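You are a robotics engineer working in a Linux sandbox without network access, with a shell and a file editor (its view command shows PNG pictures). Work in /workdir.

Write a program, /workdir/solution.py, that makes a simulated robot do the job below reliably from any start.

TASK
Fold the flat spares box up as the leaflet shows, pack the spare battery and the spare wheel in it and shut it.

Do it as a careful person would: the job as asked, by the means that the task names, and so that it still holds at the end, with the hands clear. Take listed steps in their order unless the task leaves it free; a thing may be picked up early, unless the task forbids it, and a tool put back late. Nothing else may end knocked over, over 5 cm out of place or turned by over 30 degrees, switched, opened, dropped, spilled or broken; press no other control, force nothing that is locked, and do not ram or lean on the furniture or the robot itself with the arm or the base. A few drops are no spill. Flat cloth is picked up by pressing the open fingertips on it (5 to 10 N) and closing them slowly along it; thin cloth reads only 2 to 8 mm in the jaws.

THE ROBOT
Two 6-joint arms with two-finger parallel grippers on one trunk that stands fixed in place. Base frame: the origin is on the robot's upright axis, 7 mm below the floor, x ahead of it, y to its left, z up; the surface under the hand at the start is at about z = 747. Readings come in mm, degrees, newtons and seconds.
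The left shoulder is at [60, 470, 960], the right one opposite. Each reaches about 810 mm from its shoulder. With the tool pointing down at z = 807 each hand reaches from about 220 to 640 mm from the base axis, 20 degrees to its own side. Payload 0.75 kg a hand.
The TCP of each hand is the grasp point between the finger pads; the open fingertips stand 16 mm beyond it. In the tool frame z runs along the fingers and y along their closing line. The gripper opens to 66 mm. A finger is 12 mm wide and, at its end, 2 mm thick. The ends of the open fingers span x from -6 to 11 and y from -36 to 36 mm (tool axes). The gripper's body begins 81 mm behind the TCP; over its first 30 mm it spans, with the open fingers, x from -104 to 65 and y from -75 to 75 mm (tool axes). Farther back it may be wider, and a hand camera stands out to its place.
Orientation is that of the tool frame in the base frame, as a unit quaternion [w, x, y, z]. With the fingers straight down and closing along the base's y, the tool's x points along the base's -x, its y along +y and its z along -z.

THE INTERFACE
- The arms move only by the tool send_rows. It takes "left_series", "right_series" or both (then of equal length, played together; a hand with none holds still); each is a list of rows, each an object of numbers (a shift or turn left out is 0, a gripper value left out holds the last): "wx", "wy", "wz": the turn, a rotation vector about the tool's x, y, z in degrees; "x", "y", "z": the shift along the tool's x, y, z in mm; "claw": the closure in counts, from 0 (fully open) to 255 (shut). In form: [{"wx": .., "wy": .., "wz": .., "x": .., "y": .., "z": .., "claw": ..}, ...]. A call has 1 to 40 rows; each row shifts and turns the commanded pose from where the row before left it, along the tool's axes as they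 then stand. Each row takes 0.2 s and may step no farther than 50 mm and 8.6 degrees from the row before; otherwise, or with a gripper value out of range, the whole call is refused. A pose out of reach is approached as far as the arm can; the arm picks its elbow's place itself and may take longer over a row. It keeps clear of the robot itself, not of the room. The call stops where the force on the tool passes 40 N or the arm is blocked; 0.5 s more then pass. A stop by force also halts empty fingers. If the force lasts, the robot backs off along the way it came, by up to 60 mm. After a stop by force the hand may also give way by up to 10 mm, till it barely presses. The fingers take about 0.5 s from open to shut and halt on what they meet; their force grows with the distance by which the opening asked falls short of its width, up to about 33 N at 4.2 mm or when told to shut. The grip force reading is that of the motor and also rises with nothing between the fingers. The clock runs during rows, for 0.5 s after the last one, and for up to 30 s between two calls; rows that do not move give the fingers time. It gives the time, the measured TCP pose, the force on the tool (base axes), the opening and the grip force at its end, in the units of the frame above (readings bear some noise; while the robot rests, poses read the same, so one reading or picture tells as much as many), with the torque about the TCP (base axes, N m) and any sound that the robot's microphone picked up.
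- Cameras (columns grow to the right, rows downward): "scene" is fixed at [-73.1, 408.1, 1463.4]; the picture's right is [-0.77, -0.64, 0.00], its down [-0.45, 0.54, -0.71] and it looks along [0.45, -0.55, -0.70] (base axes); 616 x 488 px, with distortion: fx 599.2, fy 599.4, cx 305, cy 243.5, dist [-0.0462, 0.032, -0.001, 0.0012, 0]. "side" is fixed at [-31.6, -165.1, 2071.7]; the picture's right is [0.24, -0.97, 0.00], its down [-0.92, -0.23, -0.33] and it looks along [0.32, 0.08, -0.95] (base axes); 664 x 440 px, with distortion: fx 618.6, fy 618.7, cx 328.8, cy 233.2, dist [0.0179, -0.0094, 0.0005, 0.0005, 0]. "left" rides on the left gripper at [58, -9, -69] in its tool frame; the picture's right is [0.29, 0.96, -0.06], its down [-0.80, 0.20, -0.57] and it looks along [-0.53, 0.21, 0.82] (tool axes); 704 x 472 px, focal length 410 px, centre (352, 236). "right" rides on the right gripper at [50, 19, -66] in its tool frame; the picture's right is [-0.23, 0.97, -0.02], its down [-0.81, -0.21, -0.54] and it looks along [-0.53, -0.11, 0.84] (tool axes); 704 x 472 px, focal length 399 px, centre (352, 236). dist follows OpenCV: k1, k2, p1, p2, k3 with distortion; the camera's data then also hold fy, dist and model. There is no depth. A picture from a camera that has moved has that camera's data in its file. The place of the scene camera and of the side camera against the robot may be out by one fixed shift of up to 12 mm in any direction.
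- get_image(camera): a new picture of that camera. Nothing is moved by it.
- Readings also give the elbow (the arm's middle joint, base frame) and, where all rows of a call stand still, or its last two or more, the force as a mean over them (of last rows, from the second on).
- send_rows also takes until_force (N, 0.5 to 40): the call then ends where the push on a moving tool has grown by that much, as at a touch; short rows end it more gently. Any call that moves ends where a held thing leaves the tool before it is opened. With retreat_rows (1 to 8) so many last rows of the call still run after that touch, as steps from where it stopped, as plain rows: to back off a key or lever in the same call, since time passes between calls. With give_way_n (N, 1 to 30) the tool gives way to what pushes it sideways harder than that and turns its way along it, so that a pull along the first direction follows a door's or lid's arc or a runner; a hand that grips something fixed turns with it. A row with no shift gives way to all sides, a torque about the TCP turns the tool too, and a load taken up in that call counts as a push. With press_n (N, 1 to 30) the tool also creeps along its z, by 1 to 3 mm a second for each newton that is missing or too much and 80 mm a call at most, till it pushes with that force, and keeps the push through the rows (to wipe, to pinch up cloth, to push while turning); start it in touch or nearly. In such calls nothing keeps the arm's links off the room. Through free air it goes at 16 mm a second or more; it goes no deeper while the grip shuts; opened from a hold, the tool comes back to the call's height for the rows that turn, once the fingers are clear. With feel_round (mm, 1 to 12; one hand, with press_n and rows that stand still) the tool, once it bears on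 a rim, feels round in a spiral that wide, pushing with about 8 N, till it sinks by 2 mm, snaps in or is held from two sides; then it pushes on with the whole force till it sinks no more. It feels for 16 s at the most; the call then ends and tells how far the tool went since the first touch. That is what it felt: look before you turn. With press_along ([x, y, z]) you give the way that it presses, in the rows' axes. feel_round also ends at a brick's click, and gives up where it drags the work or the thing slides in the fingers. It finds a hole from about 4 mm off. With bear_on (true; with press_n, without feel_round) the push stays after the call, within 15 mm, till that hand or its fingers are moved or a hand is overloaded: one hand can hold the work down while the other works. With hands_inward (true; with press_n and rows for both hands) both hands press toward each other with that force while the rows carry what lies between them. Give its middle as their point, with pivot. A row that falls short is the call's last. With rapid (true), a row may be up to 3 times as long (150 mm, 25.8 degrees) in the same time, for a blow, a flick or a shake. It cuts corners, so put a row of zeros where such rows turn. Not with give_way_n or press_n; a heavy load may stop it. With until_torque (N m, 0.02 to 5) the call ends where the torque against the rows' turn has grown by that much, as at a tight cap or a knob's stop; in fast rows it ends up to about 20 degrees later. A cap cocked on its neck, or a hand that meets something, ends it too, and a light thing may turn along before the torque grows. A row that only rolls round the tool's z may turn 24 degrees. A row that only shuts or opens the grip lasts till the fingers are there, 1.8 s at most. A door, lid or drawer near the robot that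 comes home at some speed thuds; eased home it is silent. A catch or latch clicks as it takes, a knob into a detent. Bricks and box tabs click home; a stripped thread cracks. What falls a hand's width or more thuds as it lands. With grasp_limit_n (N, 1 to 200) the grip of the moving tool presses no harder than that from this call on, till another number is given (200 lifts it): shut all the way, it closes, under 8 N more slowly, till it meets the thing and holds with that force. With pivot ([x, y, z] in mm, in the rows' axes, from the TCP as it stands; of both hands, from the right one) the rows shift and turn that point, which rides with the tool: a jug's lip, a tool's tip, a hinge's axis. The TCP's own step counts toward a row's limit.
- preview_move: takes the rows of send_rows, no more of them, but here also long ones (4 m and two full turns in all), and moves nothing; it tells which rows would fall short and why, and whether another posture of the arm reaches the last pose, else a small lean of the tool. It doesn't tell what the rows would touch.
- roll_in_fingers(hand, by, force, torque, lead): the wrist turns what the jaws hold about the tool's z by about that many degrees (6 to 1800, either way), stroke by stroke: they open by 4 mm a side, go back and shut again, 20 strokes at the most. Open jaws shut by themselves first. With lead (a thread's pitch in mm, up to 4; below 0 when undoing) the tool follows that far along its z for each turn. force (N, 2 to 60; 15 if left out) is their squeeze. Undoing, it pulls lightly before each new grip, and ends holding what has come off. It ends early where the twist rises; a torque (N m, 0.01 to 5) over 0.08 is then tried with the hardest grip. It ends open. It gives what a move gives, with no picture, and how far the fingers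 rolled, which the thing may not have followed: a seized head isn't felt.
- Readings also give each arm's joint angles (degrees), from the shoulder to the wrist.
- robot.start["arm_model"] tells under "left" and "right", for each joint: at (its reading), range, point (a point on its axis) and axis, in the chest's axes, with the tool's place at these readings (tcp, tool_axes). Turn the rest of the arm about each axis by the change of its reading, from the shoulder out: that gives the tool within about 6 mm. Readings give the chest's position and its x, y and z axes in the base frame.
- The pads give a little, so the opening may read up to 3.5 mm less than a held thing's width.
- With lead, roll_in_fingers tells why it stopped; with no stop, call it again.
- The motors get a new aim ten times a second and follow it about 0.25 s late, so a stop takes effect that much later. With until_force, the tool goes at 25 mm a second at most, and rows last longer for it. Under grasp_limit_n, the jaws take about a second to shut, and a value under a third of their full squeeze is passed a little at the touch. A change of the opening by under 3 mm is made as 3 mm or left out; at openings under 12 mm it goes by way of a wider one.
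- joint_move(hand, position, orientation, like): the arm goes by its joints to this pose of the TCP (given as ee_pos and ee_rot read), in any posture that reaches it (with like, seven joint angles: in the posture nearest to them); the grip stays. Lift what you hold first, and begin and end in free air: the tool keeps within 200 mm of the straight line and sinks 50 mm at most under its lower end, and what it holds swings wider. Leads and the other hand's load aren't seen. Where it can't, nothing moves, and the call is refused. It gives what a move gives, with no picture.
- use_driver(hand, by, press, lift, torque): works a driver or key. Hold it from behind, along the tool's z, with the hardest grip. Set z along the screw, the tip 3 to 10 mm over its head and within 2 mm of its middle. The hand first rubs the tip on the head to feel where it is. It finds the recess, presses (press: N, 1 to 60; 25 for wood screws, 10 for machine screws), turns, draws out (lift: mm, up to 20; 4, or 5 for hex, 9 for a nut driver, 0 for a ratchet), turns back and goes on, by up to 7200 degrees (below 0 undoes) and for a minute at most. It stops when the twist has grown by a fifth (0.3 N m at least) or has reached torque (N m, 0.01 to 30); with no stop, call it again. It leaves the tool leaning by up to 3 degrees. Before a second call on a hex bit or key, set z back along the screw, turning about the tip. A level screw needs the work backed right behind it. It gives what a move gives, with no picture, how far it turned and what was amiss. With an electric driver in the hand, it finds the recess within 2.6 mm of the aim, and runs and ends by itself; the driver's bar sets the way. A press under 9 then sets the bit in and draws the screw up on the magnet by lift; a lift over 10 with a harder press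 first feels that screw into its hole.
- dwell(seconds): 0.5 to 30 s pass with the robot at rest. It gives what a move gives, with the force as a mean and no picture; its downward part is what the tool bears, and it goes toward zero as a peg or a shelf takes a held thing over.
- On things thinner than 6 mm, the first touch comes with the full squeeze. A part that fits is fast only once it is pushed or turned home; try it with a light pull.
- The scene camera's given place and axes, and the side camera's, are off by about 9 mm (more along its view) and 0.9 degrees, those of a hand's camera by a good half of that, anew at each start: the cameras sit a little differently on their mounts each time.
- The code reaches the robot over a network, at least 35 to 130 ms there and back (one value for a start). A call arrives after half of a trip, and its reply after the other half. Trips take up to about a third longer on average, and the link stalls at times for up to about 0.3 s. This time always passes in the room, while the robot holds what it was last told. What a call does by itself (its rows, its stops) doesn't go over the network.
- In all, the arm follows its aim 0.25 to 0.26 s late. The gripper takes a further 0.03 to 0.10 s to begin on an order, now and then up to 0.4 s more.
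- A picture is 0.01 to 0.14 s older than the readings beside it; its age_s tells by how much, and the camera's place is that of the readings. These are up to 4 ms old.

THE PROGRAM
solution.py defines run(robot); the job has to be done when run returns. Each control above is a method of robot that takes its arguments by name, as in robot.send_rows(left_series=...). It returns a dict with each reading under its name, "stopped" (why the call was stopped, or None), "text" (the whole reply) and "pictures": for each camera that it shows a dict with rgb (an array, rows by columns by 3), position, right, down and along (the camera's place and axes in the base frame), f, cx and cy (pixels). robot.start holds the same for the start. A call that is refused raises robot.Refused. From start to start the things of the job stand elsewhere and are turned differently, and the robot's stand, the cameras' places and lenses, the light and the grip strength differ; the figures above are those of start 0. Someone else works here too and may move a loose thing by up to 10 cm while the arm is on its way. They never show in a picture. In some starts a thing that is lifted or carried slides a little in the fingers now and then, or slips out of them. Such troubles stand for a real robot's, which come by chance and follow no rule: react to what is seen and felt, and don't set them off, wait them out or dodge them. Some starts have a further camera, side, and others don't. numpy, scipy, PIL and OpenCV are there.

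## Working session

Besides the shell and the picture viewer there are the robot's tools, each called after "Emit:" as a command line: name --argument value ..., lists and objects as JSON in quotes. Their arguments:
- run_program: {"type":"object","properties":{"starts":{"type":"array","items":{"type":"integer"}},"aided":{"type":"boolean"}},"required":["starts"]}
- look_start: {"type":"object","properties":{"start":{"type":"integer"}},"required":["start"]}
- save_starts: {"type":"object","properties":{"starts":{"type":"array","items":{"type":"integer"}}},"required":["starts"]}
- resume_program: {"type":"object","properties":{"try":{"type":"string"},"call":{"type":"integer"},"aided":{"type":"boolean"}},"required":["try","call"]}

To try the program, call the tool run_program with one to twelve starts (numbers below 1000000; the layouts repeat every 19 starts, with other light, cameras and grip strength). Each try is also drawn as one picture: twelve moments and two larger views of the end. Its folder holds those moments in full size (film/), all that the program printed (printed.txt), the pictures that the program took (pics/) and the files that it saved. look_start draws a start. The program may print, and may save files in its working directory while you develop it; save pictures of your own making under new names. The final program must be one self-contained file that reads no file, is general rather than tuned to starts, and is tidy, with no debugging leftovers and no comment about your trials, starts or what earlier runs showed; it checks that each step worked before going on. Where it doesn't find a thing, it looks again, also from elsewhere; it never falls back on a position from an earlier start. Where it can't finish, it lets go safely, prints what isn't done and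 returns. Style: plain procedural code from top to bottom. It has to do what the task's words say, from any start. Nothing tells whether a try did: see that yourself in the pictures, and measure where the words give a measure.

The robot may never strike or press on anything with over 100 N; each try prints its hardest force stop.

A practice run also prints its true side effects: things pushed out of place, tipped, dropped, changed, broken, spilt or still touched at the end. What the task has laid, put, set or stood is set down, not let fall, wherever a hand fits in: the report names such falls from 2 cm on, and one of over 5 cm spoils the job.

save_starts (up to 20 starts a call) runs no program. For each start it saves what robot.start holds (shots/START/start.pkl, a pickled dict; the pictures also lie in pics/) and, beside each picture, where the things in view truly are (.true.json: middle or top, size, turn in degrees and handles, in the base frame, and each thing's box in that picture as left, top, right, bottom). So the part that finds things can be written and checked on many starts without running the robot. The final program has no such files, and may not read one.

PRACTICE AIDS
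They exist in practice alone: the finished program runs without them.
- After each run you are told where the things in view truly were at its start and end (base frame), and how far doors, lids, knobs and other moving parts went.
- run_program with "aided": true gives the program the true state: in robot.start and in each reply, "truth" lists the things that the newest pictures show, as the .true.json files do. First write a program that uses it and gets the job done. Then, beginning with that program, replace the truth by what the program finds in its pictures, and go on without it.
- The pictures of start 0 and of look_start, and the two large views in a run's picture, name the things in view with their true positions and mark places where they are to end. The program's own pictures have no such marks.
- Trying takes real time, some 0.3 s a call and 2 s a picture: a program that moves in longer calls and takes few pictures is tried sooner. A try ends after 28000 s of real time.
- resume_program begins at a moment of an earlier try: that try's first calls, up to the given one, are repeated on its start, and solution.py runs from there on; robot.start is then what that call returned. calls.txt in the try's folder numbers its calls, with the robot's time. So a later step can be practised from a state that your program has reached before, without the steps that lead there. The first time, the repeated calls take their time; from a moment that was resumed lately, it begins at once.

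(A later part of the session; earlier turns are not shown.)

View /workdir/runs/075_start112/film.png

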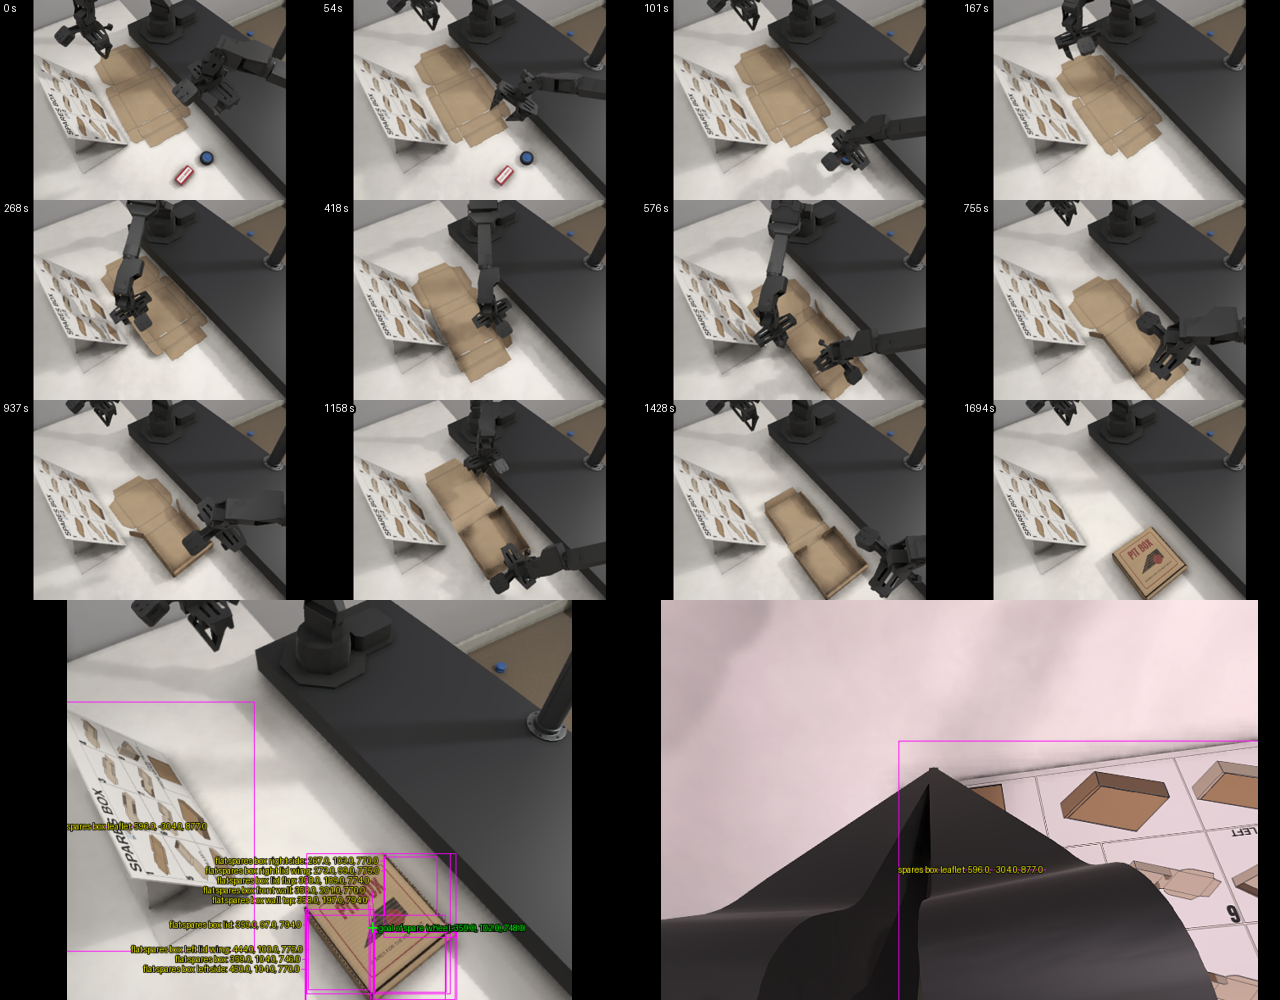

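View /workdir/runs/075_start110/film.png

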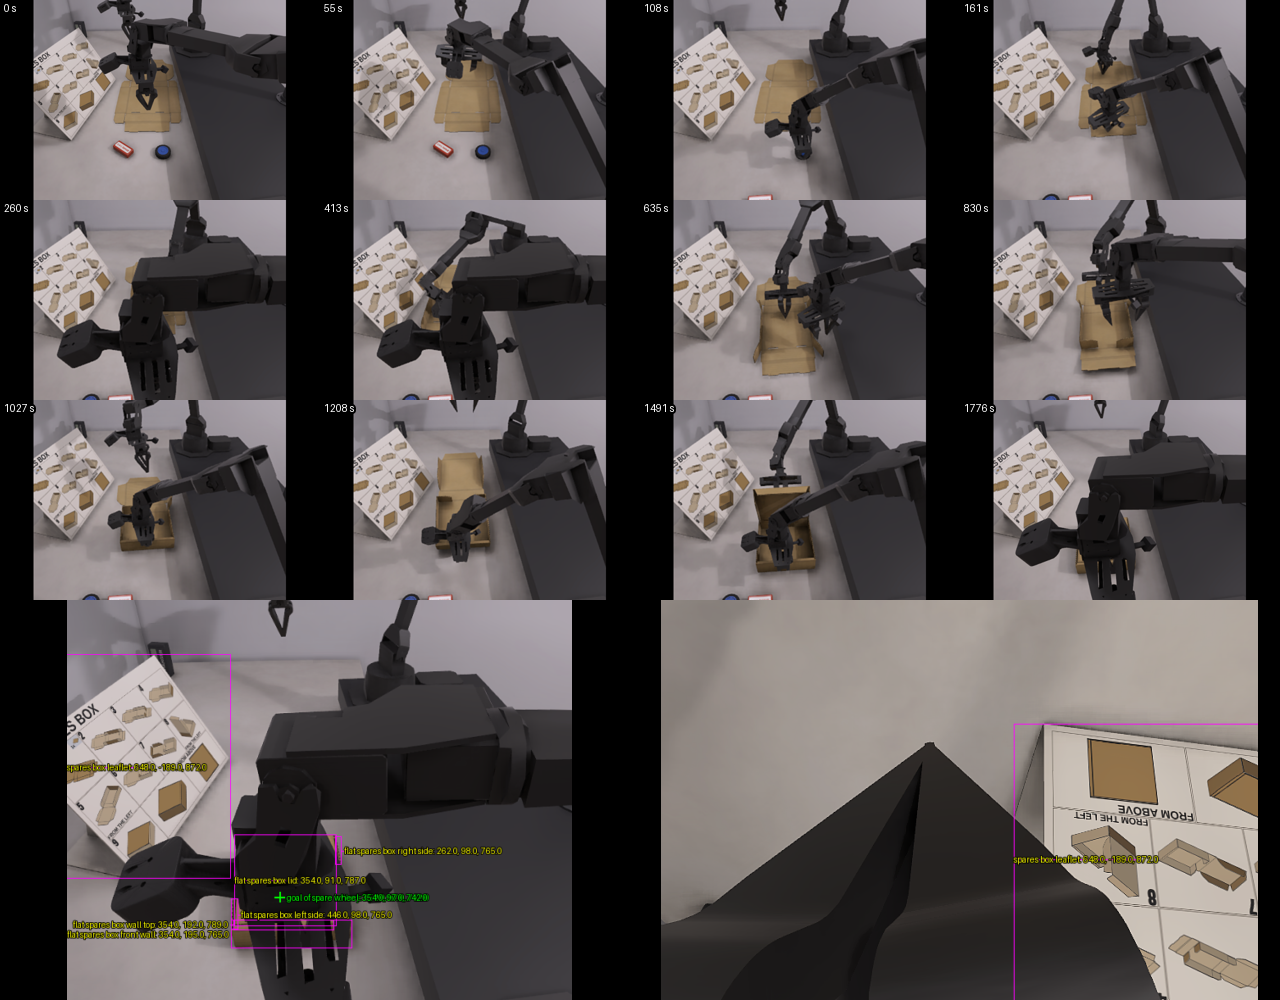

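```bash
cd /workdir && md5sum solution.py runs/075_start118/solution.py && python3 - <<'E'
from PIL import Image
import glob
fs=sorted(glob.glob('runs/074_start*/film.png'))+sorted(glob.glob('runs/075_start*/film.png'))
W,H=320,253
m=Image.new('RGB',(W*5,H*4))
from PIL import ImageDraw
for i,f in enumerate(fs):
    im=Image.open(f).convert('RGB')
    w,h=im.size
    c=im.crop((60,h-400,580,h)).resize((W,H))
    ImageDraw.Draw(c).text((4,4),f.split('/')[1],fill=(255,255,255))
    m.paste(c,((i%5)*W,(i//5)*H))
m.save('ends.png')
E
grep -n -i "start [0-9]\|trial\|debug\|earlier run\|layout" solution.py | head; grep -n "^import\|^from" solution.py
```

```text
3bf32bca9246ca2aeab4c22f51dc0771  solution.py
3bf32bca9246ca2aeab4c22f51dc0771  runs/075_start118/solution.py
220:def make_layout():
233:AT, SPREAD = make_layout()
7:import re
9:import cv2
10:import numpy as np
11:from scipy.spatial.transform import Rotation
```

View /workdir/ends.png

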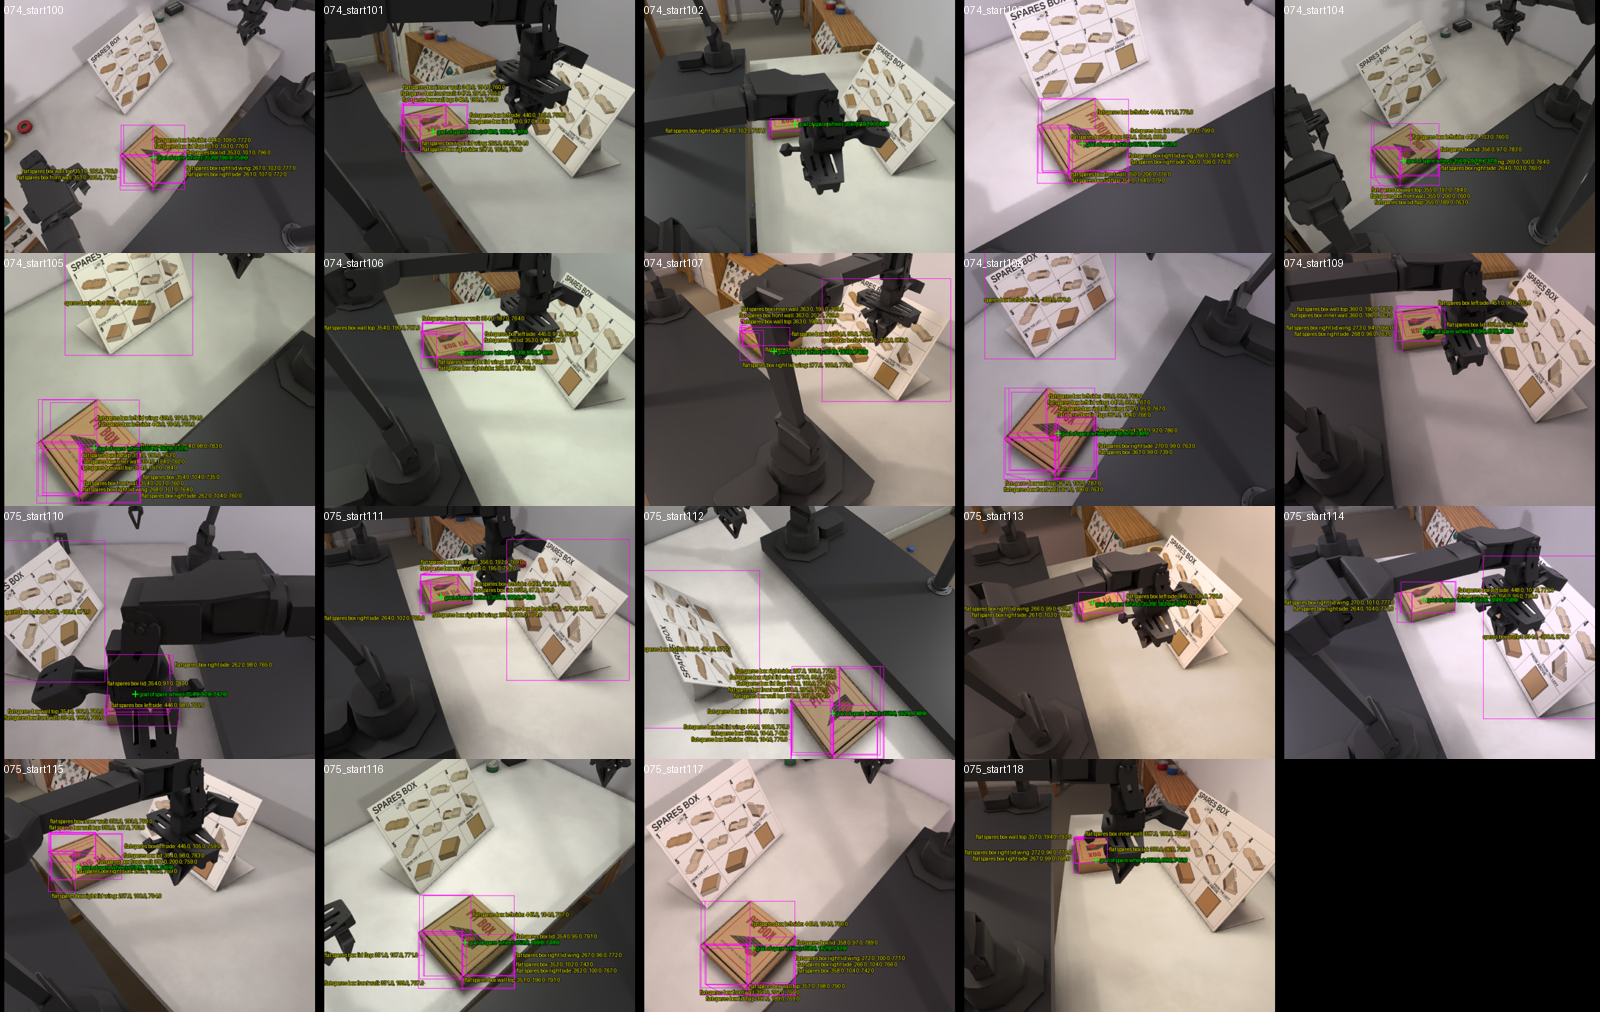

